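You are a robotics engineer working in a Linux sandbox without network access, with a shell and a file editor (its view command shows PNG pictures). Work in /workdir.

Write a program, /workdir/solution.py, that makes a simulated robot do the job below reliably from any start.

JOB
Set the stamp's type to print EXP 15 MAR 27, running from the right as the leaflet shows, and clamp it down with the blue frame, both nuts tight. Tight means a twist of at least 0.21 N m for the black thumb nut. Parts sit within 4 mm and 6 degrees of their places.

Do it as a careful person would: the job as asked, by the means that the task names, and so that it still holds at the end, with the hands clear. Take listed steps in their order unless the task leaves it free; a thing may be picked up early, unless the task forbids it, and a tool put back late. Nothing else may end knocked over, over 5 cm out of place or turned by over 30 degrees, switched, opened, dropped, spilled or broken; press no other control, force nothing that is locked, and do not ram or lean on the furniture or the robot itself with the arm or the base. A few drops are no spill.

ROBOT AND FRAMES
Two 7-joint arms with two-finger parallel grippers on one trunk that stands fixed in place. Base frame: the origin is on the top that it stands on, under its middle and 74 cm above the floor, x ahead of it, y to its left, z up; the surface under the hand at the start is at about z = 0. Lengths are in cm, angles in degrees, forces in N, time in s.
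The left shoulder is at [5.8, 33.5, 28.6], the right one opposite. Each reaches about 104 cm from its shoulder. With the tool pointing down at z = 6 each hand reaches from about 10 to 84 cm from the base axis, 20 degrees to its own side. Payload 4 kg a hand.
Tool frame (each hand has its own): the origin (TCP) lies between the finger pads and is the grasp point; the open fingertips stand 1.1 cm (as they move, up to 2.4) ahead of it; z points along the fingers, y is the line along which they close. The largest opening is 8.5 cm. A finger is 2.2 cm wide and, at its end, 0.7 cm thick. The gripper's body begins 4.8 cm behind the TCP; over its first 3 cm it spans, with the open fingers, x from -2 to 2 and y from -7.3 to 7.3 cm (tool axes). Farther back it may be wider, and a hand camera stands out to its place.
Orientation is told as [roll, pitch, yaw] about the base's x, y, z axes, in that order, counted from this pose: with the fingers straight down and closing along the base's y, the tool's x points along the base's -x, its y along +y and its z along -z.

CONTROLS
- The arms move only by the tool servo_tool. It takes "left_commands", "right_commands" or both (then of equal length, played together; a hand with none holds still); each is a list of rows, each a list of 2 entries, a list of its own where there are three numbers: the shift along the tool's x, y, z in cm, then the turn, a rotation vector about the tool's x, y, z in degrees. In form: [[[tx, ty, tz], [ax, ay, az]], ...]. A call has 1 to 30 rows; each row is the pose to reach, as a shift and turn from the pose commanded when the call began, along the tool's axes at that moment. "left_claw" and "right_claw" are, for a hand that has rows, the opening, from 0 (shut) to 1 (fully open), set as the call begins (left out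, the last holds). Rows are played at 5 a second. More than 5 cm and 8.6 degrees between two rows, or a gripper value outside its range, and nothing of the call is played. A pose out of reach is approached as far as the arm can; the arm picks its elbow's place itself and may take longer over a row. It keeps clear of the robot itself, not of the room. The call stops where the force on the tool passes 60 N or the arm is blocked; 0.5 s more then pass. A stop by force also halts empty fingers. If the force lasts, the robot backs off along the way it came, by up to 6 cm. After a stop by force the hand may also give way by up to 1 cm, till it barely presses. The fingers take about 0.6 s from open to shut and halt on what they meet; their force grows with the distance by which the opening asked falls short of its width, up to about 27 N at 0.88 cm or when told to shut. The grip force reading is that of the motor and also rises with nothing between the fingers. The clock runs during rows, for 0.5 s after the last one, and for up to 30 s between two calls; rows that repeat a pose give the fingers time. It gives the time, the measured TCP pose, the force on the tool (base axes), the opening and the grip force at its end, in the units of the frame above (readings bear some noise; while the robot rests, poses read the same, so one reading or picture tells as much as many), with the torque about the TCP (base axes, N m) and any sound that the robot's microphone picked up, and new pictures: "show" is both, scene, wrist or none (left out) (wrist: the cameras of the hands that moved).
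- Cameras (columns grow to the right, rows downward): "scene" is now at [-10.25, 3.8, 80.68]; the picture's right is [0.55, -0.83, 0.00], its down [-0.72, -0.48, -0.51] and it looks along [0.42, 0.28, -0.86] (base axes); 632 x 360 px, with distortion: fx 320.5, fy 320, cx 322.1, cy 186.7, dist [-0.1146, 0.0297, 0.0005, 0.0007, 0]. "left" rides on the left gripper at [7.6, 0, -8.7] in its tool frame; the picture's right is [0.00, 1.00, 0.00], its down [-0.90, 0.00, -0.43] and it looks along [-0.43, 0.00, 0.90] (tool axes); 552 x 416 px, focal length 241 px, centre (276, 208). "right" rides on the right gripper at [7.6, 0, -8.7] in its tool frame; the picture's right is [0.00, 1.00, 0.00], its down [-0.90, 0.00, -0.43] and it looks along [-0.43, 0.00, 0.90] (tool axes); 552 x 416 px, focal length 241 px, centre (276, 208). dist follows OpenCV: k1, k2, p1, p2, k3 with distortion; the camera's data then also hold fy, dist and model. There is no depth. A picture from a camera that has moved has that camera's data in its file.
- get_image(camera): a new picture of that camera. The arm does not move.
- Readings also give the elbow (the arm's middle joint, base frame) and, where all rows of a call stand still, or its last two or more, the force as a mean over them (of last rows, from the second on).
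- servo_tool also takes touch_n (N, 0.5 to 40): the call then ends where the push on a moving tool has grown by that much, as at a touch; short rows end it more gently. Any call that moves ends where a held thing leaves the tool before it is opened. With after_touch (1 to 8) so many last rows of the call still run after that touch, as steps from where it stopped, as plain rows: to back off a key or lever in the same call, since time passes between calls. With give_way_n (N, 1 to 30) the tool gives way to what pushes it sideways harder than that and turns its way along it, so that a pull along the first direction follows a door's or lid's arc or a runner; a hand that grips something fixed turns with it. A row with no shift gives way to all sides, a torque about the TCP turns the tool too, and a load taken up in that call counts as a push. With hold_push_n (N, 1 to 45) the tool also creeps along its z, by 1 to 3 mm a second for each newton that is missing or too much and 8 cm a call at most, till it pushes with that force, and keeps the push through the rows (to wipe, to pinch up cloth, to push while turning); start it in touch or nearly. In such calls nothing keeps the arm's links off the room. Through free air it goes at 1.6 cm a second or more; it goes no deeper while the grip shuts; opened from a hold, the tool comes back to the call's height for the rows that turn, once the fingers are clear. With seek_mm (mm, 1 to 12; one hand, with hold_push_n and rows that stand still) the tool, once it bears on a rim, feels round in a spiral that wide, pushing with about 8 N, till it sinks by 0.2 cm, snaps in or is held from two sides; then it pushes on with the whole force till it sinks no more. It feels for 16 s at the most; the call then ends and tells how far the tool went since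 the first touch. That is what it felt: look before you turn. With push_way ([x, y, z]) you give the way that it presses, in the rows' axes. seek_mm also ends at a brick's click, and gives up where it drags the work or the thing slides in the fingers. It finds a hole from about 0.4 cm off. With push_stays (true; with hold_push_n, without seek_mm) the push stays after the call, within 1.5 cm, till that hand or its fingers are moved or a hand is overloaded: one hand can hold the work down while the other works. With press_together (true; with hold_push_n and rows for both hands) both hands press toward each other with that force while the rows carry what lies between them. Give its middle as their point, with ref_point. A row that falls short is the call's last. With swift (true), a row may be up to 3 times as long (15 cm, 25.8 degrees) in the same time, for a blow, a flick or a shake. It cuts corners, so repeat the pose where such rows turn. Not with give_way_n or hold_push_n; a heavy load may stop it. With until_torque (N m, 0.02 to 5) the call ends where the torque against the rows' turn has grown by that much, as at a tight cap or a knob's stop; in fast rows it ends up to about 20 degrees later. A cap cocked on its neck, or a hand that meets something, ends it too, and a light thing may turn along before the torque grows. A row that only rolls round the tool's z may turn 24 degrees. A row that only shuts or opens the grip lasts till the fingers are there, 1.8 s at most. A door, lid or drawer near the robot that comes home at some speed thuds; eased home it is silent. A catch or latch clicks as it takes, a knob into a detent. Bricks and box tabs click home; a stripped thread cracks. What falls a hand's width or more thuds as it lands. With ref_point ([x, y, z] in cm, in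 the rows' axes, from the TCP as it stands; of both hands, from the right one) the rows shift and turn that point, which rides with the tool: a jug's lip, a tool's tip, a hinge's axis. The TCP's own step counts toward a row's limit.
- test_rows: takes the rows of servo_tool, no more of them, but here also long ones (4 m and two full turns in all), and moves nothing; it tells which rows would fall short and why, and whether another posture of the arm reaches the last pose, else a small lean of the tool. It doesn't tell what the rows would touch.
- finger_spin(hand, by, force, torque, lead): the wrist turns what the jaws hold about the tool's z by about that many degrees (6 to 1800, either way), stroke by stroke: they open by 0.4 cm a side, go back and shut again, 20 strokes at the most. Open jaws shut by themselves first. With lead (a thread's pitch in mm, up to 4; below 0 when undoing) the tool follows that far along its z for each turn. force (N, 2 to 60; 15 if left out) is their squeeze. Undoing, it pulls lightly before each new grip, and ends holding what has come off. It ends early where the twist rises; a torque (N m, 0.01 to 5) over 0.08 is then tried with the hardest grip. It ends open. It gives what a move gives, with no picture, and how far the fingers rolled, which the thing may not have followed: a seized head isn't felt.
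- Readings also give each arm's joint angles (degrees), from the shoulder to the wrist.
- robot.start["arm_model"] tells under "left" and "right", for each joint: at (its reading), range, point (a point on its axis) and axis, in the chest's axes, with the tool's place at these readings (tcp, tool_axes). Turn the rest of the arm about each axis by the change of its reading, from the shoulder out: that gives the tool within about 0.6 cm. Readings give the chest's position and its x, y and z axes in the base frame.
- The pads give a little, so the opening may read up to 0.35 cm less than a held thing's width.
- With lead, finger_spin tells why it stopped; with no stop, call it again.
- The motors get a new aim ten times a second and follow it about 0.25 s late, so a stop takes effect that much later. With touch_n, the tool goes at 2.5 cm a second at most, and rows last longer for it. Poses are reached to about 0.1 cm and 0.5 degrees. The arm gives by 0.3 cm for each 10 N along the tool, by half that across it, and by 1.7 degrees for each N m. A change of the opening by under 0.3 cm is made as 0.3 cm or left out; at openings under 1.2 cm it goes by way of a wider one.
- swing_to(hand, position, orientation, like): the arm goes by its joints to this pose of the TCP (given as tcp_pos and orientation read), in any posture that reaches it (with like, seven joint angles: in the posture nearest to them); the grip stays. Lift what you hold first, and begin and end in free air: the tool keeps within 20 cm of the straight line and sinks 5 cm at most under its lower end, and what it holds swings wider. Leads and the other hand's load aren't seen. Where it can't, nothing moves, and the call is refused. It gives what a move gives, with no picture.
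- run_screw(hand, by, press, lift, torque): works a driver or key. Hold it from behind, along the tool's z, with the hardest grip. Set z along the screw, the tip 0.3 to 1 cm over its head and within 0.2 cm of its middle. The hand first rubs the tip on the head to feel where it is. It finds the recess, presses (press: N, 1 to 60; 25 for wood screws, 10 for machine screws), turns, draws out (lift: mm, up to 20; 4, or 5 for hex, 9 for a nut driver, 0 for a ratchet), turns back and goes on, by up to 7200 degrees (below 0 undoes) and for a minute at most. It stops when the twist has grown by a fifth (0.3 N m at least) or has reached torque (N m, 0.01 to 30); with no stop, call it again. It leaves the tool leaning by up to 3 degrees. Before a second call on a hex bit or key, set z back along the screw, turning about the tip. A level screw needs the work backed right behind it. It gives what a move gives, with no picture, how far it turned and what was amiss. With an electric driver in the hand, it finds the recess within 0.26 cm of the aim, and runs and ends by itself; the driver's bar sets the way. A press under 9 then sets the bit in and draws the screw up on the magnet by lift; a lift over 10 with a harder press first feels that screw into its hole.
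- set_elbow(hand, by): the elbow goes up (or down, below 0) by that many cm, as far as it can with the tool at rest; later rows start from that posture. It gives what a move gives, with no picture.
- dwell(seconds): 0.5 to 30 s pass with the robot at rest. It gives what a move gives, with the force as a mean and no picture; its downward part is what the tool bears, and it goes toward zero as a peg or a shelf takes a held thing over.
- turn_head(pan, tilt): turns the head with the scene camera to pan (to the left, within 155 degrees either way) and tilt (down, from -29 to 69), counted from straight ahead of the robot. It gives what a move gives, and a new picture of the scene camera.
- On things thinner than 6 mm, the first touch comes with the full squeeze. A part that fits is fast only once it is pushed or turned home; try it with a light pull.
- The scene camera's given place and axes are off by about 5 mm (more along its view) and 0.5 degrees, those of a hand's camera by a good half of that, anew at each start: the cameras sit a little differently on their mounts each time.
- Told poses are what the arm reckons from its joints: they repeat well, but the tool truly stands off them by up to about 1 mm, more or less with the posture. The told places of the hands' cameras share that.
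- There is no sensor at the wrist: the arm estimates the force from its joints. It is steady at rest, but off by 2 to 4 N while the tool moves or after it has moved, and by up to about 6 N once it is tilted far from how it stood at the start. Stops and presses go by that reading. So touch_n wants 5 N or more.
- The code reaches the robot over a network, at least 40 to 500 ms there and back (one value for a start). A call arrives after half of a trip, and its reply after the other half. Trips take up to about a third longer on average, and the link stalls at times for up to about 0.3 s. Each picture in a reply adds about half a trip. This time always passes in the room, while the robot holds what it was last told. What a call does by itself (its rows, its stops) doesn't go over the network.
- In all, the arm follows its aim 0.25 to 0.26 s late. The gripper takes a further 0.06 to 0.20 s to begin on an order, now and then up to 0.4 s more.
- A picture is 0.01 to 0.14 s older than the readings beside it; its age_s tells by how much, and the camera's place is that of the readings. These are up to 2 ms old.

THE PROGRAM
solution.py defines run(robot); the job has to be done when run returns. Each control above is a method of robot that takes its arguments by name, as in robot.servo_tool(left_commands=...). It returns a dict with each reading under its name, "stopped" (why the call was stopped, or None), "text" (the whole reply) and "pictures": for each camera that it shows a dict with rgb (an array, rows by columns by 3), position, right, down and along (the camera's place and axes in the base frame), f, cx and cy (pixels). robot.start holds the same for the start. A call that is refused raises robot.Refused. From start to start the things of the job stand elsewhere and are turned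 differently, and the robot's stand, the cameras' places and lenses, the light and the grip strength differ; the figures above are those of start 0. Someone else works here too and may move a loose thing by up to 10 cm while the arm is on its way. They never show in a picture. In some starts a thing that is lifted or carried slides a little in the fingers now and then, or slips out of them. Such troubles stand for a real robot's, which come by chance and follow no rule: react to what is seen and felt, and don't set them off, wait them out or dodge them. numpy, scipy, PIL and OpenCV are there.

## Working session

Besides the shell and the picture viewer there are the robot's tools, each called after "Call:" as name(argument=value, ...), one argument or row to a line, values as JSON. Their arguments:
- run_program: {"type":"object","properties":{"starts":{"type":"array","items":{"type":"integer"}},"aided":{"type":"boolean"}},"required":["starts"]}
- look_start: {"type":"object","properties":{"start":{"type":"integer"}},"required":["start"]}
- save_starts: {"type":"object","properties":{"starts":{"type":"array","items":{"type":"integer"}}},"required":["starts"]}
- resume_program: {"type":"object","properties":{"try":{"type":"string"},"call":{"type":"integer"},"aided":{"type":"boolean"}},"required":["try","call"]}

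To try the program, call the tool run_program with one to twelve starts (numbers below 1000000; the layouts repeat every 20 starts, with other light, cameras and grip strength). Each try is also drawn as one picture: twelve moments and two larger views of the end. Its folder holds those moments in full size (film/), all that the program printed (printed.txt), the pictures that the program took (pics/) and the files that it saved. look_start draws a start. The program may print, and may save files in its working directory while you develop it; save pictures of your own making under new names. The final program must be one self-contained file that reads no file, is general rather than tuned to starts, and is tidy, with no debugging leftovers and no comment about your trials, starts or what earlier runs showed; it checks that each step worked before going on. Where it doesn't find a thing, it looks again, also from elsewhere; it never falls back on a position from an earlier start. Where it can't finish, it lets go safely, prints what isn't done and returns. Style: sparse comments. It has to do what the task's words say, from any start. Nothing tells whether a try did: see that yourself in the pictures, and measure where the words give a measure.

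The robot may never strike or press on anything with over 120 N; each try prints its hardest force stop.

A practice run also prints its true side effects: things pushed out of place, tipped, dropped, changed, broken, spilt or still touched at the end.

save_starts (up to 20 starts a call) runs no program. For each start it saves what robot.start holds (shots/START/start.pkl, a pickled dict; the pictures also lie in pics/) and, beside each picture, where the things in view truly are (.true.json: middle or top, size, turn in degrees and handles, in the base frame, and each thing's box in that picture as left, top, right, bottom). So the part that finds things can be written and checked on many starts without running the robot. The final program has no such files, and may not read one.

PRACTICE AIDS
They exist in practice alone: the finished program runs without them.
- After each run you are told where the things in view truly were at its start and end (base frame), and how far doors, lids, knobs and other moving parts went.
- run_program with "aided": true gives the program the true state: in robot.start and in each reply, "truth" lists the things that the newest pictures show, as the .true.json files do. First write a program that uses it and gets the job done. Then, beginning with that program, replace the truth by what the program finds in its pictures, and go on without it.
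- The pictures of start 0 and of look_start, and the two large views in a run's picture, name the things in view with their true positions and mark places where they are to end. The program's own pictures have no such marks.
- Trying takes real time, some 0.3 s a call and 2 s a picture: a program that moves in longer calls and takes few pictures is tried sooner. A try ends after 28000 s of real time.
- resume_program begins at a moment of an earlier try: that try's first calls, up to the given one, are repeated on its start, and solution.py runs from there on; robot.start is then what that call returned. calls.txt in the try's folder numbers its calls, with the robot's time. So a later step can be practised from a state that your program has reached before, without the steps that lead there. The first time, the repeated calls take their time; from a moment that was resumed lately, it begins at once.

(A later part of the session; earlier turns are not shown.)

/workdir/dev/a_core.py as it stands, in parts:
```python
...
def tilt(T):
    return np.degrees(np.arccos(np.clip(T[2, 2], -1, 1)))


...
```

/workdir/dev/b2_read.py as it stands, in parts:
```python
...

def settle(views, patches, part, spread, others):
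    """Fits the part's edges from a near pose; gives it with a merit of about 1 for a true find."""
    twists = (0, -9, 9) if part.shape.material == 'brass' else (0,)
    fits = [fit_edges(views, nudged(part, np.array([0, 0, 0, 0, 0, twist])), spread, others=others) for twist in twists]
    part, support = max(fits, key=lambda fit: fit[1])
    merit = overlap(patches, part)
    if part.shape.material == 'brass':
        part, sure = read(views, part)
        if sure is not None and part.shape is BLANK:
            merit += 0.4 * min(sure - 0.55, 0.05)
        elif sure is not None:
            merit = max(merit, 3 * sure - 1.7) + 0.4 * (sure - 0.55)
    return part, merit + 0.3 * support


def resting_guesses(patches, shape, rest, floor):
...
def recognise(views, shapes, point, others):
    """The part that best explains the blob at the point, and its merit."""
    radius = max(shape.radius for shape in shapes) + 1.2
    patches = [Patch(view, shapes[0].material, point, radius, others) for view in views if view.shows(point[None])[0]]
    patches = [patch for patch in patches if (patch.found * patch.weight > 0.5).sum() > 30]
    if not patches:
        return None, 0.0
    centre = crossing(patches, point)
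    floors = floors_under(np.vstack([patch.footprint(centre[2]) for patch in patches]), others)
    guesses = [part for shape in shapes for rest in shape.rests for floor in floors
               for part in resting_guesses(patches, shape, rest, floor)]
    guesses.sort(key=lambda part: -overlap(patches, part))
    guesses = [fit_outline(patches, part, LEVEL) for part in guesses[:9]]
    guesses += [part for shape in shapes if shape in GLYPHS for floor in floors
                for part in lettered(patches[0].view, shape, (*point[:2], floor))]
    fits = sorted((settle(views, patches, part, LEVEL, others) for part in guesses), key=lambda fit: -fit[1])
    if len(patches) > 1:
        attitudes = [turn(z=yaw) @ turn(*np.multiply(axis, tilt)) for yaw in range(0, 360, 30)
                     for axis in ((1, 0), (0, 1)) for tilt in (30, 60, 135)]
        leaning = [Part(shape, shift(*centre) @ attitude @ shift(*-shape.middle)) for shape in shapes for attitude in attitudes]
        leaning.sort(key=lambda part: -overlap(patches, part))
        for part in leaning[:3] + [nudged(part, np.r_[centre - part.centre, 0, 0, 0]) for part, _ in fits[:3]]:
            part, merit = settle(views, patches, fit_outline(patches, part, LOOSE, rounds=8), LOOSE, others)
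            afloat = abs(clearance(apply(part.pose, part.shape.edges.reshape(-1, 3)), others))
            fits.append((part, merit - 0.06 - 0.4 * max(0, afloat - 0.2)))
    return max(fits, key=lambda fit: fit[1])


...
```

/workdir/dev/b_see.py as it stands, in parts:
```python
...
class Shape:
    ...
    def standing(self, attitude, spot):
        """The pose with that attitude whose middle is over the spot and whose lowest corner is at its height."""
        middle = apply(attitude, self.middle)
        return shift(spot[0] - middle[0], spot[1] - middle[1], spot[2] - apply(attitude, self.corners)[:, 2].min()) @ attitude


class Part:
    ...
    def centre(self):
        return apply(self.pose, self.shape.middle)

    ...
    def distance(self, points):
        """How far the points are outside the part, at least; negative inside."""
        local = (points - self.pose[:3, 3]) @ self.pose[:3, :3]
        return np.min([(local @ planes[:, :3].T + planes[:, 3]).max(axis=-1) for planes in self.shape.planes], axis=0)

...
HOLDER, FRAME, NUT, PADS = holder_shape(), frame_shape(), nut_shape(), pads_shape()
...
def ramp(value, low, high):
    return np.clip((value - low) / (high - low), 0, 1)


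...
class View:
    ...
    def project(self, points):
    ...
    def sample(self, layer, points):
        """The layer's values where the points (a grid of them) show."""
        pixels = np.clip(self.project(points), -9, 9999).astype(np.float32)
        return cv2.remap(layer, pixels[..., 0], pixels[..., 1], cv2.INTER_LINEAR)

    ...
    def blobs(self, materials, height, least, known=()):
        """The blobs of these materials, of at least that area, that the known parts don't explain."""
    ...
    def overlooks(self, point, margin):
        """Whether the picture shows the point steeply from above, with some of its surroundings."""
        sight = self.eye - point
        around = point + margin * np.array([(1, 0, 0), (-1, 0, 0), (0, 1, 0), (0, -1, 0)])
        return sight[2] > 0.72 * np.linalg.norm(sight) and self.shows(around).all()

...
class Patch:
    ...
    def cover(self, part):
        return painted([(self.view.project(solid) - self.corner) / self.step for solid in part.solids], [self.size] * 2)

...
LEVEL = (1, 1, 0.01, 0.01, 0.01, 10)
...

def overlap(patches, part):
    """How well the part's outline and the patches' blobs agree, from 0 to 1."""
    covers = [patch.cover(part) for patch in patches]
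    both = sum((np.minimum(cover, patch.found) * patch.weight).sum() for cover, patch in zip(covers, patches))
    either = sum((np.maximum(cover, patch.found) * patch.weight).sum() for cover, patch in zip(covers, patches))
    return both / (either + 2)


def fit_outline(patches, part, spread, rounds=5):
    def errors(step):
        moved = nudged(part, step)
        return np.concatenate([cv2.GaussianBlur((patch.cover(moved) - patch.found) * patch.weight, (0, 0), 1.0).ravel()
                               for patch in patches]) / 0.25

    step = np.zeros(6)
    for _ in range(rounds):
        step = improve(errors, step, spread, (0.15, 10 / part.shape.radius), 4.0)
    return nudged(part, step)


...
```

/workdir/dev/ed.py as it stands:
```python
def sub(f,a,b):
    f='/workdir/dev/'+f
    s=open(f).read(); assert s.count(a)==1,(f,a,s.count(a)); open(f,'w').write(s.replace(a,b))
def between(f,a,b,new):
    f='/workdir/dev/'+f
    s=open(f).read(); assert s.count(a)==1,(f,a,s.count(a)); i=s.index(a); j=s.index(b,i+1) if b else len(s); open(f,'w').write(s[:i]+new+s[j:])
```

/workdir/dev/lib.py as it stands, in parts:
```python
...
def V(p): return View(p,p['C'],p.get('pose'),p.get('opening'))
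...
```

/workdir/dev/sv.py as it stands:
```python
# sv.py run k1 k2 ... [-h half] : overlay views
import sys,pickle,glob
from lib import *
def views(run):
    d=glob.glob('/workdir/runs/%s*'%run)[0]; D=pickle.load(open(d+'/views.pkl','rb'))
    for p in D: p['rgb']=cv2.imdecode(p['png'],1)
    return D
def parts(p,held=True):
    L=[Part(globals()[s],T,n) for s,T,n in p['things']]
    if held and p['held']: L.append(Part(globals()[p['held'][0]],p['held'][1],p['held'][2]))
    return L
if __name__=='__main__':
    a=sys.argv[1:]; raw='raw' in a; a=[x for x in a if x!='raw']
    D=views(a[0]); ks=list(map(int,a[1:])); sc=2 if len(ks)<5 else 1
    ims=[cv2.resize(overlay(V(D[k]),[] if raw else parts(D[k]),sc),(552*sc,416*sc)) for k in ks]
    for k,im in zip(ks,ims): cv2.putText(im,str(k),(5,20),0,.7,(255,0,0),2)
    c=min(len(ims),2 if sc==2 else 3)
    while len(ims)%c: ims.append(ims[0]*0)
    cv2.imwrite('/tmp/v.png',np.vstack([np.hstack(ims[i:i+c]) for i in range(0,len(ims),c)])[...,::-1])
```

```bash
cd /workdir/dev; python sm.py 023 | cut -c1-900; cd ../runs; grep -E "T blank|SLIP|plan blank" 023_start61/log.txt | head -30; sed -n '/FAULT/,$p' 023_start62/log.txt | grep -v "^#.*servo.*\] *$" | cut -c1-190 | head -70
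```

```text
023_start61 real 1172 hold 0.61 conf 0.93 {'left nut': 2} EXP:insp1.15 blank:SLIP[23 23 7] blank:mishap 7:SLIP[29 30 7] 7:mishap frame:SLIP[27 -24 7] frame:mishap right nut:SLIP[23 -23 6] right nut:mishap right nut:lean9/9 left nut:lean3/3
023_start62  real 662 hold 0.60 conf 0.84 {'frame': 14} 5:lean6/6 7:lean6/6 frame:SLIP[24 -2 7] frame:mishapx2 frame:insp1.02 frame:insp1.01 frame:insp1.02x3 frame:insp1.01 frame:insp1.02x3 frame:insp1.01 frame:insp1.02
023_start63  real 600 hold 0.75 conf 1.00 {} EXP:insp1.15 5:lean3/3 7:lean9/9 frame:SLIP[24 4 7] frame:mishap frame:insp0.94 frame:insp0.96 frame:insp0.95x2 frame:insp0.94 frame:insp0.96 frame:insp0.95x2 frame:insp0.94 frame:insp0.95x5
023_start66 real 1271 hold 0.13 conf 0.92 {'EXP': 4, 'MAR': 2} EXP:SLIP[25 3 7] EXP:mishap EXP:insp1.00 EXP:lean18/18 EXP:insp1.11 EXP:lean5/5 EXP:lean57/45 EXP:short EXP:lean8/8 EXP:mishap 1:SLIP[25 4 7] 1:mishap 5:lean6/6 MAR:refind MAR:mishap
023_start67 real 1188 hold 0.10 conf 0.92 {'frame': 2, 'right nut': 2} 5:lean6/6 7:lean3/3 frame:refind frame:mishap right nut:refind right nut:mishap T-right nut:refind checking the stamp:refind
023_start68  real 725 hold 0.73 conf -0.07 {} 5:SLIP[24 -6 7] 5:mishap 5:insp1.03 5:insp0.89 5:lean16/45 5:mishap 5:insp1.00 5:insp0.88 5:lean17/45 5:mishap 5:lean17/45 5:mishap 5:lean17/45 5:mishap 5:lean17/45 5:mishap 5:insp1.03 5:insp0.90 5:lean17/45 5:mishap 5:insp0.96 5:mishap 5:insp1.00 5:insp0.88 5:lean50/52 5:short 5:lean3/3 5:mishap 5:lean42/60 5:mishap 5:insp0.95
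023_start69 real 1379 hold 0.57 conf 0.78 {'EXP': 2, 'blank': 3, '2': 3} EXP:insp1.18 EXP:SLIP[31 13 7] EXP:mishap blank:SLIP[25 -6 7] blank:mishap blank:insp0.97 blank:lean60/45 blank:lean8/8 blank:mishap 2:SLIP[27 0 7] 2:mishap 2:insp0.93 2:lean3/3 2:lean57/45 2:lean8/8 2:mishap frame:SLIP[25 -10 6] frame:mishap frame:SLIP[26 -11 6] frame:mishapx2
023_start70 real 1452 hold 0.72 conf 0.39 {'MAR': 3} MAR:SLIP[25 -1 7] MAR:mishap MAR:insp0.99 MAR:mishap MAR:lean8/8 MAR:SLIP[35 0 7] MAR:mishap MAR:insp1.07 MAR:lean3/3 MAR:lean57/45 MAR:lean8/8 MAR:mishap right nut:SLIP[25 -17 7] right nut:mishap right nut:SLIP[24 -14 6] right nut:mishap left nut:insp0.64 left nut:lean8/8 left nut:mishap left nut:insp0.63 left nut:lean18/38 left nut:mishap left nut:insp0.64 left nut:lean9/8 left nut:mishap left nut:insp0.65 left nut:lean10/8 left nut:mishap left nut:insp0.64 left nut:lean3/15 left nut:mishap left nut:insp0.63 left nut:lean13/0 left nut:mishap left nut:insp0.62 left nut:lean12/0 left nut:mishap left nut:insp0.61 left nut:insp0.40 left nut:insp0.74 left nut:lean30/30 left nut:mishap left nut:insp0.40 left nut:insp0.68 left nut:mishap left nut:insp0.58 left nut:insp0.62 left nut:insp0.70 left nut:mishap left nut:insp0.63 left nut:lean14/
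  T blank type [23.6, 23.1, 1.8] -90.0 0
  * plan blank right lean 0.00 0.00 width 1.60 4.40 cost 0
  T blank type [23.6, 23.1, 1.8] -93.0 0
  T blank type [23.9, 23.0, 1.8] -92.0 0
  * SLIP blank [23.60 23.10 7.02]
  * plan blank right lean 0.00 0.00 width 1.60 4.40 cost 0
  T blank type [23.8, 23.0, 7.1] -92.0 0
  T blank type [25.1, 0.6, 7.2] 134.0 0
  T blank type [24.9, -6.6, 7.2] 90.0 0
  T blank type [24.9, -6.6, 7.1] 90.0 0
  T blank type [24.9, -6.6, 5.8] 90.0 0
  T blank type [25.0, -6.6, 4.1] 90.0 0
  T blank type [25.0, -6.5, 2.6] 90.0 0
  T blank type [25.0, -6.9, 2.6] 90.0 0
  * SLIP 7 [29.37 30.25 7.16]
  * SLIP frame [27.06 -24.52 7.02]
  * SLIP nut [23.96 -23.94 6.73]
  T blank type [24.9, -6.9, 2.6] 90.0 0
  * FAULT ('frame', 'drop', 0.6, (0, 0), (0, 0, 0))
  T clamp frame [24.9, -2.8, 7.1] -54.0 0
#174 262s servo l [24.88, -2.84, 8.72] [0.0, -0.2, 126.0] F[0.9, -1.0, 0.2] o5.99 J[43, 34, -28, 111, 24, 40, -31] E[24, 18, 64] _claw=0.71   
  T seven type [25.0, 11.6, 2.8] -90.0 0
  T clamp frame [25.0, -2.7, 4.8] -53.0 13
#175 263s servo l [24.87, -2.84, 8.72] [0.0, -0.2, 126.0] F[0.7, -1.1, 0.1] o0.00 J[43, 34, -28, 111, 24, 40, -31] E[24, 18, 64] _claw=0.0   
  * SLIP frame [24.87 -2.84 7.04]
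  * mishap
#177 266s servo l [24.36, 6.86, 15.19] [-0.1, -10.2, 119.9] F[-1.7, -0.2, 1.0] o8.48 J[29, 26, -36, 113, 17, 58, -14] E[22, 25, 67] _claw=1.0   
#178 267s servo l [24.35, 6.84, 15.16] [-0.1, -10.3, 119.9] F[-2.0, -0.2, 0.9] o8.48 J[29, 26, -36, 113, 17, 58, -14] E[22, 25, 67]  LOOK28  
  * holder [25.00 5.84 0.11] -89.87 0.75
#180 268s servo l [24.49, -2.14, 15.71] [-0.2, -10.4, 119.9] F[1.0, 0.7, 0.4] o8.48 J[39, 34, -34, 98, 18, 65, -20] E[24, 19, 64] _claw=1.0   
#181 269s servo l [24.49, -2.14, 15.7] [-0.1, -10.3, 119.9] F[0.2, -0.2, 0.4] o8.48 J[39, 34, -34, 98, 18, 65, -20] E[24, 19, 64]  LOOK29  
  * blob [24.05 -1.41 3.50] 113.33 (None [24.91 -2.59 2.95] 126.70 0.00) 1.03
  * plan frame left lean 0.00 0.00 width 4.00 6.80 cost 4.00
#183 272s servo l [27.3, -5.77, 8.75] [-0.1, -0.3, 126.5] F[1.2, -0.3, -0.4] o6.80 J[42, 38, -28, 104, 24, 45, -30] E[25, 16, 62] _claw=0.8   
#185 272s servo l [27.32, -5.77, 8.78] [-0.1, -0.2, 126.5] F[1.4, -0.1, -0.4] o6.80 J[42, 38, -28, 104, 24, 45, -30] E[25, 16, 62]  LOOK30  
  * confirm frame frame [24.25 -2.02 2.95] [-0.66 0.57 0.00] 0.39 0.86
  * mishap
  * plan frame left lean 0.00 0.00 width 4.00 6.80 cost 8.20
#187 274s servo l [26.7, -5.24, 8.78] [-0.2, -0.2, 127.0] F[1.3, -0.1, 0.3] o6.80 J[43, 37, -28, 105, 24, 44, -31] E[25, 16, 62] _claw=0.8   
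#189 275s servo l [26.7, -5.24, 8.75] [-0.1, -0.3, 127.0] F[1.2, -0.1, 0.5] o6.80 J[43, 37, -28, 105, 24, 44, -31] E[25, 16, 62]  LOOK31  
  * confirm frame frame [24.19 -1.91 2.95] [-0.06 0.11 0.00] 0.03 0.84
#191 278s servo l [26.66, -5.13, 5.58] [-0.1, -0.3, 127.0] F[0.6, -0.7, 0.9] o6.80 J[44, 40, -26, 107, 26, 39, -32] E[26, 15, 61] uch_n=8   
#192 279s servo l [26.63, -5.11, 5.1] [-0.1, -0.3, 127.0] F[0.8, -0.3, 0.3] o6.80 J[44, 41, -25, 107, 27, 38, -33] E[26, 14, 61] uch_n=8   
#193 280s servo l [26.64, -5.12, 5.1] [-0.1, -0.3, 127.0] F[0.9, 0.0, 0.4] o3.96 J[44, 41, -25, 107, 27, 38, -33] E[26, 14, 61] _claw=0.0   
  T clamp frame [24.9, -2.8, 4.8] -53.0 13
  * gripped 3.96 4.00 [0.03 -0.02 -0.05]
  T clamp frame [24.9, -2.7, 8.5] -53.0 13
  T clamp frame [31.1, 4.7, 8.5] -90.0 13
#196 285s servo l [31.03, 1.75, 8.81] [0.2, -0.1, 90.1] F[0.3, 0.6, -1.3] o3.96 J[24, 37, -40, 112, 34, 44, 6] E[29, 23, 62]  LOOK32  
  * holder [24.92 5.80 -0.10] -90.10 0.81
  * frame in hand [-0.02 0.03 1.50] [-0.16 0.76 -0.36] 0.64
  T clamp frame [25.1, 4.7, 8.6] -90.0 13
  T clamp frame [25.0, 4.7, 5.9] -90.0 13
#199 288s servo l [25.02, 1.74, 5.64] [0.2, -0.9, 90.2] F[0.2, 0.0, 0.7] o3.96 J[34, 38, -35, 119, 37, 36, -5] E[27, 19, 62] uch_n=8   
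  T clamp frame [25.1, 4.7, 5.4] -90.0 13
#200 290s servo l [25.03, 1.74, 5.38] [0.1, -0.6, 90.3] F[1.1, 0.0, 2.3] o3.96 J[34, 38, -34, 119, 38, 35, -6] E[27, 19, 62] uch_n=7  stopped in row 4 (left hand): the force on the tool chan
  T clamp frame [25.1, 4.7, 5.1] -90.0 14
  * lowered frame [-0.05 -0.06 1.43] [1.10 0.00 2.30]
  T clamp frame [25.0, 4.7, 5.8] -90.0 14
  T clamp frame [25.0, 4.8, 5.8] -90.0 14
#203 293s servo l [24.87, 1.8, 5.51] [0.1, -1.1, 90.3] F[-0.2, 1.3, 0.6] o3.96 J[35, 38, -34, 119, 37, 36, -6] E[27, 19, 62] uch_n=8   
  T clamp frame [24.9, 4.7, 5.2] -90.0 14
#204 294s servo l [24.91, 1.8, 5.42] [0.1, -1.1, 90.3] F[0.9, 1.2, 2.0] o3.96 J[35, 38, -34, 119, 37, 35, -6] E[27, 19, 62] uch_n=7  stopped in row 4 (left hand): the force on the tool chang
  T clamp frame [24.9, 4.7, 5.1] -90.0 14
  * lowered frame [-0.01 0.03 1.50] [0.90 1.20 2.00]
  T clamp frame [24.9, 4.7, 5.8] -90.0 14
  T clamp frame [25.0, 4.8, 5.8] -90.0 14
#207 297s servo l [25.01, 1.88, 5.51] [0.1, -1.1, 90.3] F[1.2, 1.0, -0.3] o3.96 J[34, 38, -34, 119, 37, 36, -5] E[27, 19, 62] uch_n=8   
  T clamp frame [25.1, 4.8, 5.2] -90.0 14
#208 298s servo l [25.01, 1.84, 5.37] [0.1, -1.0, 90.3] F[2.1, 1.0, 2.1] o3.96 J[34, 38, -34, 119, 37, 35, -6] E[27, 19, 62] uch_n=7  stopped in row 4 (left hand): the force on the tool chan
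  T clamp frame [25.1, 4.8, 5.1] -90.0 14
  * lowered frame [0.00 -0.01 1.45] [2.10 1.00 2.10]
  T clamp frame [25.0, 4.8, 5.8] -90.0 14
  T clamp frame [24.9, 4.6, 5.7] -90.0 14
#211 301s servo l [24.94, 1.72, 5.5] [0.6, -0.5, 90.2] F[1.0, -0.3, -0.3] o3.96 J[34, 38, -35, 119, 37, 35, -5] E[28, 19, 62] uch_n=8   
  T clamp frame [25.0, 4.7, 5.2] -90.0 15
#212 302s servo l [24.96, 1.71, 5.4] [0.5, -0.7, 90.2] F[1.6, 0.0, 0.1] o3.96 J[34, 38, -35, 119, 37, 35, -5] E[28, 19, 62] uch_n=7  stopped in row 3 (left hand): the force on the tool chang
  T clamp frame [25.0, 4.6, 5.1] -90.0 15
  * lowered frame [0.02 -0.05 1.45] [1.60 0.00 0.10]
  T clamp frame [24.9, 4.6, 5.8] -90.0 15
  T clamp frame [24.8, 4.7, 5.8] -90.0 14
#215 305s servo l [24.75, 1.76, 5.51] [0.0, -0.6, 90.2] F[0.5, -1.2, -1.2] o3.96 J[35, 37, -34, 120, 37, 35, -6] E[27, 19, 62] uch_n=8   
  T clamp frame [24.8, 4.7, 5.2] -90.0 14
#216 306s servo l [24.78, 1.72, 5.42] [0.0, -0.6, 90.2] F[0.6, -0.9, -0.8] o3.96 J[35, 37, -34, 120, 37, 34, -6] E[27, 19, 62] uch_n=7  stopped in row 3 (left hand): the force on the tool ch
  * lowered frame [-0.07 0.06 1.47] [0.60 -0.90 -0.80]
  T clamp frame [24.8, 4.7, 5.8] -90.0 14
  T clamp frame [24.9, 4.8, 5.8] -90.0 14
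#219 309s servo l [24.91, 1.93, 5.61] [0.0, -0.6, 90.2] F[0.1, 0.9, -1.0] o3.96 J[34, 37, -34, 120, 37, 35, -5] E[27, 19, 62] uch_n=8   
```

```bash
cd /workdir/runs; sed -n '/FAULT/,$p' 023_start68/log.txt | grep -v "^#.*servo.*\] *$" | grep -v "_claw=1.0" | cut -c1-150 | head -64; echo; sed -n '/laying the frame/,/right nut on/p' 023_start69/log.txt | grep -E "^  \*|T clamp" | cut -c1-150 | head -50
```

```text
  * FAULT ('5', 'drop', 1.0, (2.5, 0), (0, 0, 0))
  T five type [24.9, -6.5, 7.4] -89.0 0
#88 148s servo r [24.84, -5.94, 9.81] [0.1, -0.1, -90.2] F[-0.7, -0.4, 1.0] o3.60 J[47, 23, -10, 125, 8, 32, 27] E[18, -21, 67] _claw=0.42   
  T five type [24.9, -7.9, 4.8] -76.0 90
#89 150s servo r [24.84, -5.94, 9.81] [0.1, -0.1, -90.2] F[-0.5, -0.3, 1.1] o0.00 J[47, 23, -10, 125, 8, 32, 27] E[18, -21, 67] _claw=0.0   
  * SLIP 5 [24.84 -6.55 7.29]
  * mishap
#92 154s servo r [24.29, -5.35, 14.96] [0.1, -9.7, -120.2] F[-3.0, 0.9, 0.3] o8.47 J[54, 22, -3, 112, 2, 55, 1] E[16, -20, 68]  LOOK15  
  * holder [24.98 -4.33 -0.06] -89.85 0.90
#95 156s servo r [24.34, -7.27, 15.58] [0.1, -9.7, -120.2] F[-2.1, 1.4, 0.4] o8.47 J[53, 20, -3, 114, 2, 55, 3] E[15, -22, 68]  LOOK16  
#98 160s servo r [26.01, 20.84, 15.61] [0.1, -9.7, -120.3] F[-1.9, 0.5, 0.4] o8.47 J[67, 51, -3, 56, 1, 83, -10] E[19, -3, 55]  LOOK17  
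  * tray brass [26.48 21.43 0.60] -90.14 0.51 0.91
  * confirm APR APR [32.74 27.64 1.90] [-0.01 0.02 0.00] 0.67 1.16
  * confirm 7 7 [26.98 28.42 1.90] [0.01 0.01 0.00] 0.37 1.34
  * confirm 4 4 [26.98 23.63 1.90] [0.01 0.02 0.00] 0.43 1.41
  * confirm MAR MAR [32.77 14.87 1.90] [0.01 0.03 0.00] 0.28 1.06
  * confirm 2 2 [27.03 14.06 1.90] [0.03 0.03 0.00] 3.01 1.12
  * confirm 8 8 [21.24 15.76 1.90] [0.03 0.04 0.00] 2.15 1.14
#101 163s servo r [21.08, 20.89, 15.63] [0.1, -9.7, -120.3] F[-0.4, 0.7, 1.4] o8.47 J[71, 48, -4, 61, 0, 80, -14] E[16, -3, 56]  LOOK18  
  * tray brass [26.66 21.43 0.60] -89.91 0.58 0.78
  * confirm 4 4 [26.95 23.64 1.90] [-0.03 0.01 0.00] 0.25 1.37
  * confirm MAR MAR [32.77 14.88 1.90] [-0.00 0.01 0.00] 0.10 1.10
  * confirm 2 2 [26.98 14.07 1.90] [-0.05 0.02 0.00] 1.87 1.08
  * confirm 8 8 [21.20 15.75 1.90] [-0.03 -0.01 0.00] 4.16 1.19
#104 167s servo r [31.01, 20.87, 15.69] [0.1, -9.7, -120.3] F[-1.4, 0.4, 0.3] o8.47 J[64, 54, -3, 49, 2, 86, -6] E[22, -3, 53]  LOOK19  
  * tray brass [26.94 21.62 0.60] 0.19 0.61 1.00
  * confirm APR APR [32.78 27.65 1.90] [0.04 0.01 0.00] 1.02 1.17
  * confirm 7 7 [27.00 28.43 1.90] [0.01 0.01 0.00] 0.20 1.36
  * confirm 4 4 [27.01 23.64 1.90] [0.05 -0.01 0.00] 0.41 1.42
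  * confirm MAR MAR [32.80 14.87 1.90] [0.03 -0.01 0.00] 1.56 1.04
  * confirm 2 2 [27.00 14.05 1.90] [0.02 -0.03 0.00] 1.81 1.27
  * confirm 8 8 [21.20 15.73 1.90] [-0.00 -0.03 0.00] 4.95 1.10
#106 173s swing r [37.49, -38.58, 61.56] [-0.2, 30.2, 170.0] F[-0.4, 0.3, -1.0] o8.47 J[-10, -12, 1, 66, 0, 96, 0] E[-3, -32, 70]    
#107 turn_head {'pan': 0, 'tilt': 66}
#108 178s swing r [27.12, -36.08, 19.99] [0.0, -10.0, 179.8] F[-0.1, -0.2, 1.4] o8.47 J[-8, 3, -1, 126, 1, 60, 6] E[8, -34, 71]    
#111 180s servo r [27.18, -35.99, 15.74] [0.0, -10.1, -179.7] F[-0.8, 0.4, 1.7] o8.47 J[-8, 9, -1, 131, 2, 50, 6] E[12, -34, 70]  LOOK21  
  * tray blue [28.28 -28.85 0.90] 5.23 0.86 0.78
#114 183s servo r [27.2, -20.46, 15.66] [0.0, -10.1, -149.9] F[-1.0, -0.1, 1.8] o8.47 J[16, 14, -17, 125, 4, 52, -6] E[16, -31, 69]  LOOK22  
  * tray blue [28.33 -28.79 0.90] 4.88 0.53 0.94
  * blob [22.16 -6.50 1.80] 3.93 (None [22.21 -5.97 1.05] -162.07 102.09) 0.83
#117 187s servo r [20.92, -8.49, 11.69] [0.1, -10.0, -119.9] F[-2.0, 0.0, 1.3] o8.47 J[39, 24, -26, 122, 14, 47, -14] E[20, -23, 67]  LOOK23  
#120 190s servo r [28.09, -8.06, 10.97] [0.1, -10.0, -119.9] F[-0.7, -0.2, 0.0] o8.47 J[33, 29, -24, 114, 16, 50, -6] E[24, -22, 65]  LOOK24  
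#123 193s servo r [17.73, -2.11, 10.99] [0.1, -10.0, -119.9] F[-1.8, -0.6, 1.4] o8.47 J[49, 30, -26, 114, 14, 49, -23] E[20, -18, 65]  LOOK25  
  * inspect 3 (blank [23.30 -8.34 2.45] -179.42 0.00) 1.03
#126 196s servo r [27.49, -4.79, 15.67] [0.1, -10.0, -119.9] F[-1.6, -0.3, 0.2] o8.47 J[36, 27, -25, 107, 13, 60, -7] E[21, -23, 66]  LOOK26  
  * confirm blank blank [23.63 -7.84 2.45] [0.32 0.51 0.00] 13.47 0.66
  * blob [23.22 -8.87 3.30] 1.79 (None [23.78 -9.11 2.38] 129.50 90.00) 0.87
#129 200s servo r [21.99, -10.87, 13.18] [0.1, -10.0, -119.9] F[-0.7, 0.2, 1.5] o8.47 J[35, 21, -26, 123, 12, 49, -8] E[18, -25, 68]  LOOK27  
#132 202s servo r [29.11, -10.48, 12.47] [0.1, -10.0, -119.9] F[-2.3, -0.2, 0.7] o8.47 J[29, 26, -23, 115, 15, 51, -1] E[22, -25, 66]  LOOK28  
#135 205s servo r [18.74, -4.51, 12.43] [0.1, -10.0, -119.9] F[-0.5, 2.4, 0.0] o8.47 J[46, 26, -26, 117, 12, 50, -19] E[19, -20, 66]  LOOK29  
  * inspect 3 (None [24.89 -7.39 5.61] 7.31 149.65) 0.89
  * plan None right lean 15.50 45.00 width 2.20 5.00 cost 12.33
#137 212s servo r [24.06, -7.83, 11.41] [-4.5, 15.0, -176.1] F[-1.1, 1.1, -0.5] o5.00 J[70, 14, 6, 139, 32, 18, -90] E[10, -23, 69] _claw=0.59   
#139 213s servo r [24.07, -7.84, 11.4] [-4.4, 15.0, -176.1] F[-1.1, 1.3, -0.4] o5.00 J[70, 14, 6, 139, 32, 18, -90] E[10, -23, 69]  LOOK30  
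  * confirm None None [24.85 -7.76 5.61] [-0.04 -0.37 0.00] 4.55 0.82
#141 216s servo r [24.02, -8.0, 8.9] [-4.4, 15.0, 179.5] F[-2.4, 0.0, 1.4] o5.00 J[76, 20, 13, 141, 37, 12, -100] E[10, -19, 68] uch_n=8   
#143 218s servo r [24.13, -7.94, 8.42] [-4.5, 15.0, 179.5] F[-0.9, -1.6, 0.6] o5.00 J[77, 21, 14, 141, 38, 10, -101] E[10, -18, 68] uch_n=8   
#144 220s servo r [24.14, -7.95, 8.42] [-4.5, 15.0, 179.5] F[-0.9, -1.7, 0.6] o0.00 J[77, 21, 14, 141, 38, 10, -101] E[10, -18, 68] _claw=0.0   
  * gripped 0.00 2.20 [0.04 -0.04 -0.02]
#145 221s servo r [24.14, -7.95, 8.42] [-4.5, 15.0, 179.5] F[-0.9, -1.8, 0.6] o5.05 J[77, 21, 14, 141, 38, 10, -101] E[10, -18, 68] _claw=0.59   
  * mishap
#149 227s servo r [24.36, -5.42, 15.04] [-0.1, -10.0, -119.9] F[0.2, -0.2, -0.6] o8.53 J[36, 25, -28, 111, 13, 57, -11] E[21, -23, 67]  LOOK31  
  * holder [24.93 -4.30 -0.07] -89.93 0.87
#152 230s servo r [24.44, -8.1, 15.64] [-0.1, -10.0, -119.9] F[-1.3, 1.2, -1.3] o8.53 J[33, 22, -28, 114, 12, 56, -8] E[20, -25, 68]  LOOK32  

  * STEP laying the frame on
  * tray blue [27.77 -28.10 0.90] -0.75 0.45 0.97
  * blob [27.68 -25.57 1.80] 94.84 (None [27.81 -25.52 2.05] -0.76 0.00) 1.04
  * plan frame left lean 0.00 0.00 width 4.00 6.80 cost 0.00
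  * confirm frame frame [27.82 -25.51 2.05] [0.01 0.02 0.00] 0.06 1.15
  * gripped 3.99 4.00 [-0.00 0.07 -0.02]
  T clamp frame [27.8, -25.6, 7.1] -1.0 0
  * FAULT ('frame', 'drop', 1.0, (0.5, 0.4), (0, 0, 0))
  T clamp frame [26.9, -12.7, 3.7] -63.0 14
  * SLIP frame [25.98 -10.07 6.99]
  * mishap
  * holder [25.08 -4.22 -0.04] -90.20 0.64
  * blob [25.79 -10.36 4.70] 101.20 (None [26.24 -11.60 2.75] 117.62 0.00) 0.98
  * plan frame left lean 0.00 0.00 width 4.00 6.80 cost 4.20
  * confirm frame frame [26.27 -11.66 2.75] [0.02 -0.06 0.00] 0.03 0.94
  T clamp frame [26.8, -12.8, 3.7] -63.0 15
  * gripped 3.99 4.00 [-0.00 0.00 -0.02]
  T clamp frame [26.8, -12.5, 3.7] -69.0 19
  * SLIP frame [26.25 -11.62 6.58]
  * mishap
  * holder [25.08 -4.19 0.01] -90.18 0.60
  * blob [26.01 -10.32 3.50] 107.35 (None [26.72 -12.38 2.85] 112.08 0.00) 1.02
  * plan frame left lean 0.00 0.00 width 4.00 6.80 cost 8.20
  * confirm frame frame [26.78 -12.39 2.85] [0.05 -0.01 0.00] 0.06 1.02
  T clamp frame [28.1, -12.0, 3.6] -68.0 19
  * gripped 1.15 4.00 [-0.02 0.02 0.03]
  T clamp frame [31.2, -11.3, 1.6] -83.0 2
  * mishap
  * holder [25.04 -4.23 -0.03] -90.16 0.85
  * blob [31.04 -10.88 1.80] 86.07 (None [31.17 -11.22 1.45] 96.97 0.00) 1.19
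  * plan frame left lean 0.00 0.00 width 4.00 5.40 cost 8.20
  * confirm frame frame [31.19 -11.24 1.45] [0.01 -0.03 0.00] 0.06 1.19
  * gripped 3.99 4.00 [0.02 -0.00 -0.03]
  T clamp frame [31.1, -11.3, 6.7] -83.0 2
  T clamp frame [31.0, -4.3, 6.7] -90.0 2
  * holder [25.03 -4.14 -0.15] -90.07 0.71
  * frame in hand [0.01 0.02 0.16] [3.97 -0.11 -0.42] 0.68
  T clamp frame [25.0, -4.2, 6.7] -90.0 2
  T clamp frame [25.0, -4.2, 5.4] -90.0 2
  T clamp frame [25.0, -4.2, 4.8] -90.0 2
  T clamp frame [25.0, -4.2, 3.3] -90.0 2
  * lowered frame [-0.00 0.02 0.04] [1.20 -1.10 -0.70]
  T clamp frame [25.0, -4.2, 2.9] -90.0 0
  * holder [25.09 -4.08 0.01] -90.12 0.67
  * frame seat [0.90 0.82 0.75 0.85 0.78 0.70 0.79 0.71 0.64]
  * STEP putting the right nut on
```

```bash
cd /workdir/runs; grep -A8 "FAULT ('frame" 023_start69/log.txt | cut -c1-330; cd ../dev; cat > crops.py <<'E'
# crops.py run name k... : crops round a truth thing, raw + layer
from sv import *
run,name,mat=sys.argv[1:4]; D=views(run); ims=[]
for k in map(int,sys.argv[4:]):
    p=D[k]; v=V(p); t=p['truth'][[n for n in p['truth'] if n.startswith(name)][0]]
    c=v.project(np.array(t['centre'])).astype(int); h=55 if mat!='blue' else 200
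    cr=lambda im: cv2.resize(np.pad(im,((h,h),(h,h),(0,0)))[max(0,c[1]):max(0,c[1])+2*h,max(0,c[0]):max(0,c[0])+2*h],(240,240),interpolation=cv2.INTER_CUBIC)
    ims.append(np.vstack([cr(p['rgb']),cr(np.repeat((v.layers[mat]*255).astype(np.uint8)[...,None],3,2))]))
cv2.imwrite('/tmp/v.png',np.hstack(ims)[...,::-1])
E
python crops.py 023_start68 five brass 15 16 27 28 29
```

```text
  * FAULT ('frame', 'drop', 1.0, (0.5, 0.4), (0, 0, 0))
#338 542s servo l [25.96, -10.07, 8.71] [0.2, 0.5, 112.5] F[1.0, -1.1, 1.9] o0.00 J[53, 39, -18, 98, 16, 45, -11] E[22, 12, 62]   stopped in row 12 (left hand): the held thing left the tool; the commanded pose is now the 
  T clamp frame [26.9, -12.7, 3.7] -63.0 14
#339 544s servo l [25.97, -10.06, 8.69] [0.2, 0.4, 112.5] F[1.3, -0.2, 1.2] o5.98 J[53, 39, -18, 98, 16, 45, -11] E[22, 12, 62] _claw=0.7   
#340 546s servo l [25.98, -10.06, 8.69] [0.2, 0.4, 112.5] F[1.2, -0.1, 1.3] o0.00 J[53, 39, -18, 98, 16, 45, -11] E[22, 12, 62] _claw=0.0   
  * SLIP frame [25.98 -10.07 6.99]
  * mishap
#342 548s servo l [24.33, -3.18, 15.06] [0.1, -10.0, 119.9] F[0.6, -0.7, 0.0] o8.47 J[50, 32, -19, 97, 10, 63, -12] E[21, 16, 64] _claw=1.0   
#343 549s servo l [24.34, -3.18, 15.06] [0.1, -10.0, 119.9] F[0.4, -0.5, 0.0] o8.47 J[50, 32, -19, 97, 10, 63, -12] E[21, 16, 64]  LOOK58  
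```

View /tmp/v.png

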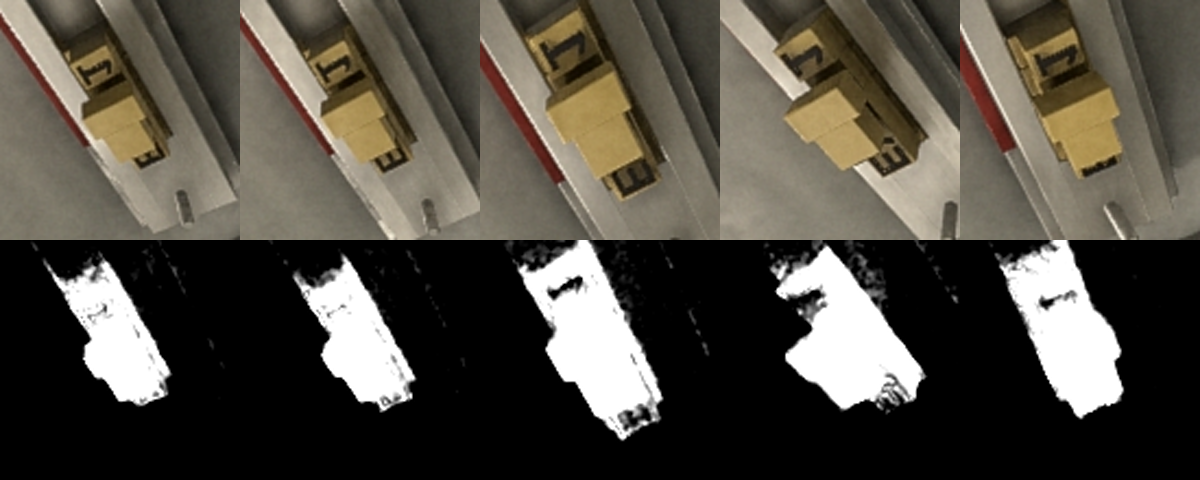

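```bash
cd /workdir/runs; sed -n '/left nut on/,$p' 023_start70/log.txt | grep -E "^  \*|LOOK" | sed -E 's/^#.*(LOOK[0-9]+).*/\1/' | cut -c1-150 | head -34 | tr '\n' ';'; cd ../dev; python - <<'E'
from sv import *
D=views('023_start70'); ims=[]
ks=[k for k,p in enumerate(D) if p.get('pose') is not None and any(n.startswith('nut') and t['centre'][2]<1 for n,t in p['truth'].items())]
print(ks[:30], [ (n,t['centre'],t['tilt']) for n,t in D[-1]['truth'].items() if n.startswith('nut')])
E
```

```text
  * STEP putting the left nut on;LOOK60;  * tray blue [27.49 -27.94 0.90] 3.73 0.71 0.97;  * blob [38.89 -24.82 1.80] 10.16 (None [40.75 -24.45 3.30] -172.98 90.00) 0.36;  * blob [25.35 -18.98 1.80] 13.46 (None [25.42 -19.02 1.90] 118.74 0.00) 0.58;  * blob [12.61 -31.15 1.80] 30.17 (None [13.01 -31.22 3.30] 5.52 90.00) 0.46;LOOK61;LOOK62;LOOK63;  * inspect 3 (None [25.49 -19.48 1.91] 45.05 15.47) 0.64;  * plan nut left lean 7.97 7.50 width 2.75 5.55 cost 3.15;LOOK64;  * confirm nut nut [25.41 -19.51 1.91] [-0.08 -0.03 0.00] 0.00 0.68;  * mishap;LOOK65;  * holder [24.90 -4.15 0.04] -90.24 0.79;LOOK66;  * blob [35.91 -20.26 1.80] 3.92 (None [36.12 -19.79 1.87] -61.40 90.00) 0.26;  * blob [25.18 -18.89 1.80] 10.68 (None [25.26 -19.42 1.90] 169.11 0.00) 0.67;  * blob [27.89 -8.91 1.80] 35.58 (None [28.45 -10.24 3.50] -44.14 90.00) 0.46;  * blob [12.17 -31.04 1.80] 16.85 (None [12.45 -30.82 1.90] 102.83 0.00) 0.54;LOOK67;LOOK68;LOOK69;  * inspect 3 (None [25.39 -19.35 1.97] -112.36 55.36) 0.63;  * plan nut left lean 17.86 37.50 width 2.75 5.55 cost 9.16;LOOK70;  * confirm nut nut [25.36 -19.44 1.97] [-0.03 -0.10 0.00] 0.00 0.67;  * mishap;LOOK71;  * holder [24.93 -4.14 0.06] -90.41 0.73;LOOK72;  * blob [35.35 -20.20 1.80] 4.08 (None [35.58 -19.84 1.87] -65.67 90.00) 0.28;  * blob [25.04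 -18.90 1.80] 11.08 (None [25.23 -19.25 1.90] 15.90 0.00) 0.62;[50, 51, 52, 59, 60, 61, 62, 63, 64, 65, 66, 67, 68, 69, 70, 71, 72, 73, 74, 75, 76, 77, 78, 79, 80, 81, 82, 83, 84, 85] [('nut0', [24.8, -14.2, 3.8], 0), ('nut1', [24.5, -18.7, 0.7], 0)]
```

```bash
cd /workdir/dev; sed -i 's/h=55 if/h=70 if/' crops.py; python crops.py 023_start70 nut1 black 60 61 62 63 64
```

```text
(no output)
```

View /tmp/v.png

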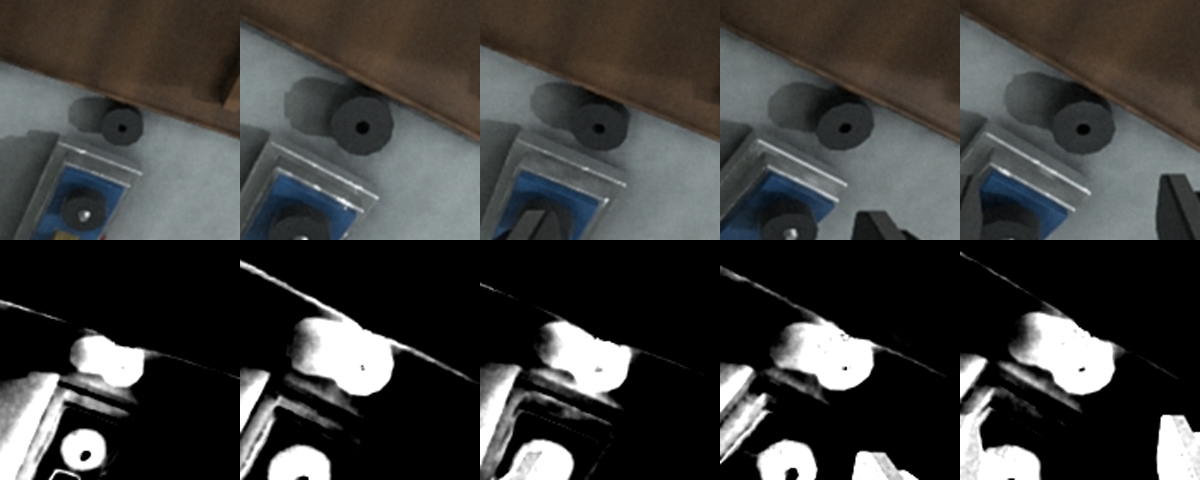

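```bash
cd /workdir/dev; cp e_job.py /tmp/e_job.bak; cp b2_read.py /tmp/b2.bak; cp d_bench.py /tmp/d.bak; python - <<'E'
from ed import *
sub('b2_read.py','''def settle(views, patches, part, spread, others):''','''BORE = cv2.GaussianBlur(np.float32(np.hypot(*np.indices((17, 17)) - 8) > 3.4), (0, 0), 0.8)


def bore(view, top, reach):
    """The point near the given one, level with it, that looks most like a nut's hole; and how much it does."""
    steps = np.arange(-0.8 - reach, 0.81 + reach, 0.1)
    grid = top + np.stack(np.broadcast_arrays(steps, steps[:, None], 0), axis=2)
    match = cv2.matchTemplate(view.sample(view.rgb, grid).mean(axis=2), BORE, cv2.TM_CCOEFF_NORMED)
    _, sure, _, (column, row) = cv2.minMaxLoc(match)
    return grid[row + 8, column + 8], sure


def settle(views, patches, part, spread, others):''')
sub('b2_read.py','''    return part, merit + 0.3 * support

''','''    elif part.shape is NUT and abs(part.pose[2, 2]) > 0.95:
        # Its shadow looks as black as a nut, so a clear hole counts in place of the outline.
        sure = np.mean([bore(view, part.centre + [0, 0, 0.7], 0.1)[1] for view in views])
        merit = max(merit, 0.85 * ramp(sure, 0.5, 0.85) * overlap(patches, part, stray=0.1))
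    return part, merit + 0.3 * support

''')
sub('b2_read.py','''    fits = sorted((settle(views, patches, part, LEVEL, others)''','''    guesses += [Part(NUT, NUT.standing(rest, bore(patches[0].view, np.r_[point[:2], floor + 1.4], 1.8)[0] - [0, 0, 1.4]))
                for floor in {0, *floors} for rest in NUT.rests[::2] if NUT in shapes]
    fits = sorted((settle(views, patches, part, LEVEL, others)''')
between('b_see.py','def overlap(patches, part):','def fit_outline','''def overlap(patches, part, stray=1.0):
    """How well the part's outline and the patches' blobs agree, from 0 to 1; `stray` weighs what lies outside it."""
    covers = [patch.cover(part) for patch in patches]
    both = sum((np.minimum(cover, patch.found) * patch.weight).sum() for cover, patch in zip(covers, patches))
    either = sum(((cover + stray * np.maximum(patch.found - cover, 0)) * patch.weight).sum() for cover, patch in zip(covers, patches))
    return both / (either + 2)


''')
E
cat > z1.py <<'E'
# single view nut recognition over logged views
from sv import *
import lib
lib.note=lambda *a: None
for pre in sys.argv[1:]:
  for d in sorted(glob.glob('/workdir/runs/%s*'%pre)):
    D=views(d.split('/')[-1]); out=[]; n=0
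    for k,p in enumerate(D):
        if p['held'] or p.get('pose') is None or not any(t[0]=='FRAME' for t in p['things']): continue
        P=parts(p); H=P[2]
        if not any(q.shape is FRAME and H.distance(q.centre[None])[0]<1.5 for q in P[3:]): continue
        v=V(p)
        for nm,t in p['truth'].items():
            c=np.array(t['centre'])
            if not nm.startswith('nut') or c[2]>3 or not v.overlooks(c,1.5) or n>(9 if c[2]<1 else 2): continue
            others=[q for q in P if not(q.shape is NUT and q.centre[2]<3)]
            bl=[b for b in v.blobs(('black',),1.8,1.2,[q for q in others if q.shape is NUT]) if np.linalg.norm((b.centre-c)[:2])<3 and b.area<40]
            if not bl: out.append('%d:noblob'%k); continue
            b=min(bl,key=lambda b:np.linalg.norm((b.centre-c)[:2])); n+=1
            q,m=recognise([v],[NUT],b.centre,others)
            out.append('%d:z%.1f e%.2f dz%.1f t%.0f m%.2f b%.2f|'%(k,c[2],np.linalg.norm((q.centre-c)[:2]),q.centre[2]-c[2],tilt(q.pose),m,bore(v,q.centre+[0,0,.7],.1)[1]))
    print(d[-11:],*out)
E
python z1.py 023 022
```

```text
023_start61 39:z1.3 e0.04 dz0.0 t0 m1.08 b0.94| 39:z1.3 e0.04 dz0.0 t0 m1.10 b0.95| 40:z1.3 e0.03 dz0.0 t0 m1.06 b0.95|
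023_start62
023_start63
023_start66 57:z1.3 e0.04 dz0.0 t0 m1.06 b0.95| 57:z1.3 e0.06 dz0.0 t0 m1.11 b0.95| 58:z1.3 e0.02 dz0.0 t0 m1.05 b0.96|
023_start67 37:z1.3 e0.21 dz0.0 t0 m1.02 b0.95| 37:z1.3 e0.17 dz0.0 t0 m1.08 b0.96| 38:z1.3 e0.13 dz0.0 t0 m1.03 b0.96|
023_start68
023_start69 69:z1.3 e0.11 dz-0.6 t0 m1.05 b0.95| 69:z1.3 e0.07 dz-0.6 t0 m1.04 b0.93| 70:z1.3 e0.24 dz-0.6 t0 m1.03 b0.96|
023_start70 48:z1.3 e0.11 dz-0.6 t0 m1.07 b0.85| 48:z1.3 e0.03 dz0.0 t0 m1.09 b0.95| 49:z1.3 e0.05 dz0.0 t0 m1.06 b0.90| 51:noblob 59:noblob 60:z0.7 e0.01 dz0.0 t0 m0.86 b0.93| 61:noblob 62:z0.7 e0.02 dz0.0 t0 m0.87 b0.94| 63:z0.7 e0.06 dz0.0 t0 m0.91 b0.94| 64:z0.7 e0.06 dz0.0 t0 m0.92 b0.93| 66:z0.7 e0.02 dz0.0 t0 m0.90 b0.96| 67:noblob 68:z0.7 e0.02 dz0.0 t0 m0.88 b0.95| 69:z0.7 e0.05 dz0.0 t0 m0.93 b0.95|
022_start40 32:z1.3 e0.48 dz-0.6 t0 m0.83 b0.96| 32:z1.3 e0.29 dz-0.6 t0 m1.05 b0.96| 33:z1.3 e0.10 dz0.0 t0 m0.38 b0.94|
022_start41 33:z1.3 e0.05 dz0.0 t0 m1.08 b0.95| 33:z1.3 e0.06 dz0.0 t0 m1.11 b0.93| 34:z1.3 e0.03 dz0.0 t0 m1.07 b0.93|
022_start44 30:z1.3 e0.38 dz-0.6 t0 m0.98 b0.96| 30:z1.3 e0.38 dz-0.6 t0 m1.04 b0.96| 31:z1.3 e0.04 dz0.0 t0 m1.04 b0.94|
022_start45 34:z1.3 e0.08 dz0.0 t0 m1.08 b0.95| 34:z1.3 e0.09 dz0.0 t0 m1.08 b0.92| 35:z1.3 e0.06 dz0.0 t0 m1.07 b0.94|
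022_start55 34:z1.3 e0.13 dz0.0 t0 m0.96 b0.95| 34:z1.3 e0.09 dz-0.0 t0 m0.98 b0.94| 35:z1.3 e0.07 dz0.0 t0 m1.07 b0.97|
022_start56 30:z1.3 e0.04 dz0.0 t0 m1.05 b0.96| 30:z1.3 e0.02 dz0.0 t0 m1.10 b0.94| 31:z1.3 e0.06 dz0.0 t0 m1.07 b0.95|
022_start57 30:z1.3 e0.25 dz-0.6 t0 m1.03 b0.97| 30:z1.3 e0.11 dz0.0 t0 m1.08 b0.96| 31:z1.3 e0.01 dz0.0 t0 m1.01 b0.96|
022_start59 30:z1.3 e0.05 dz0.0 t0 m1.07 b0.94| 30:z1.3 e0.02 dz0.0 t0 m1.09 b0.93| 31:z1.3 e0.05 dz0.0 t0 m1.08 b0.94|
```

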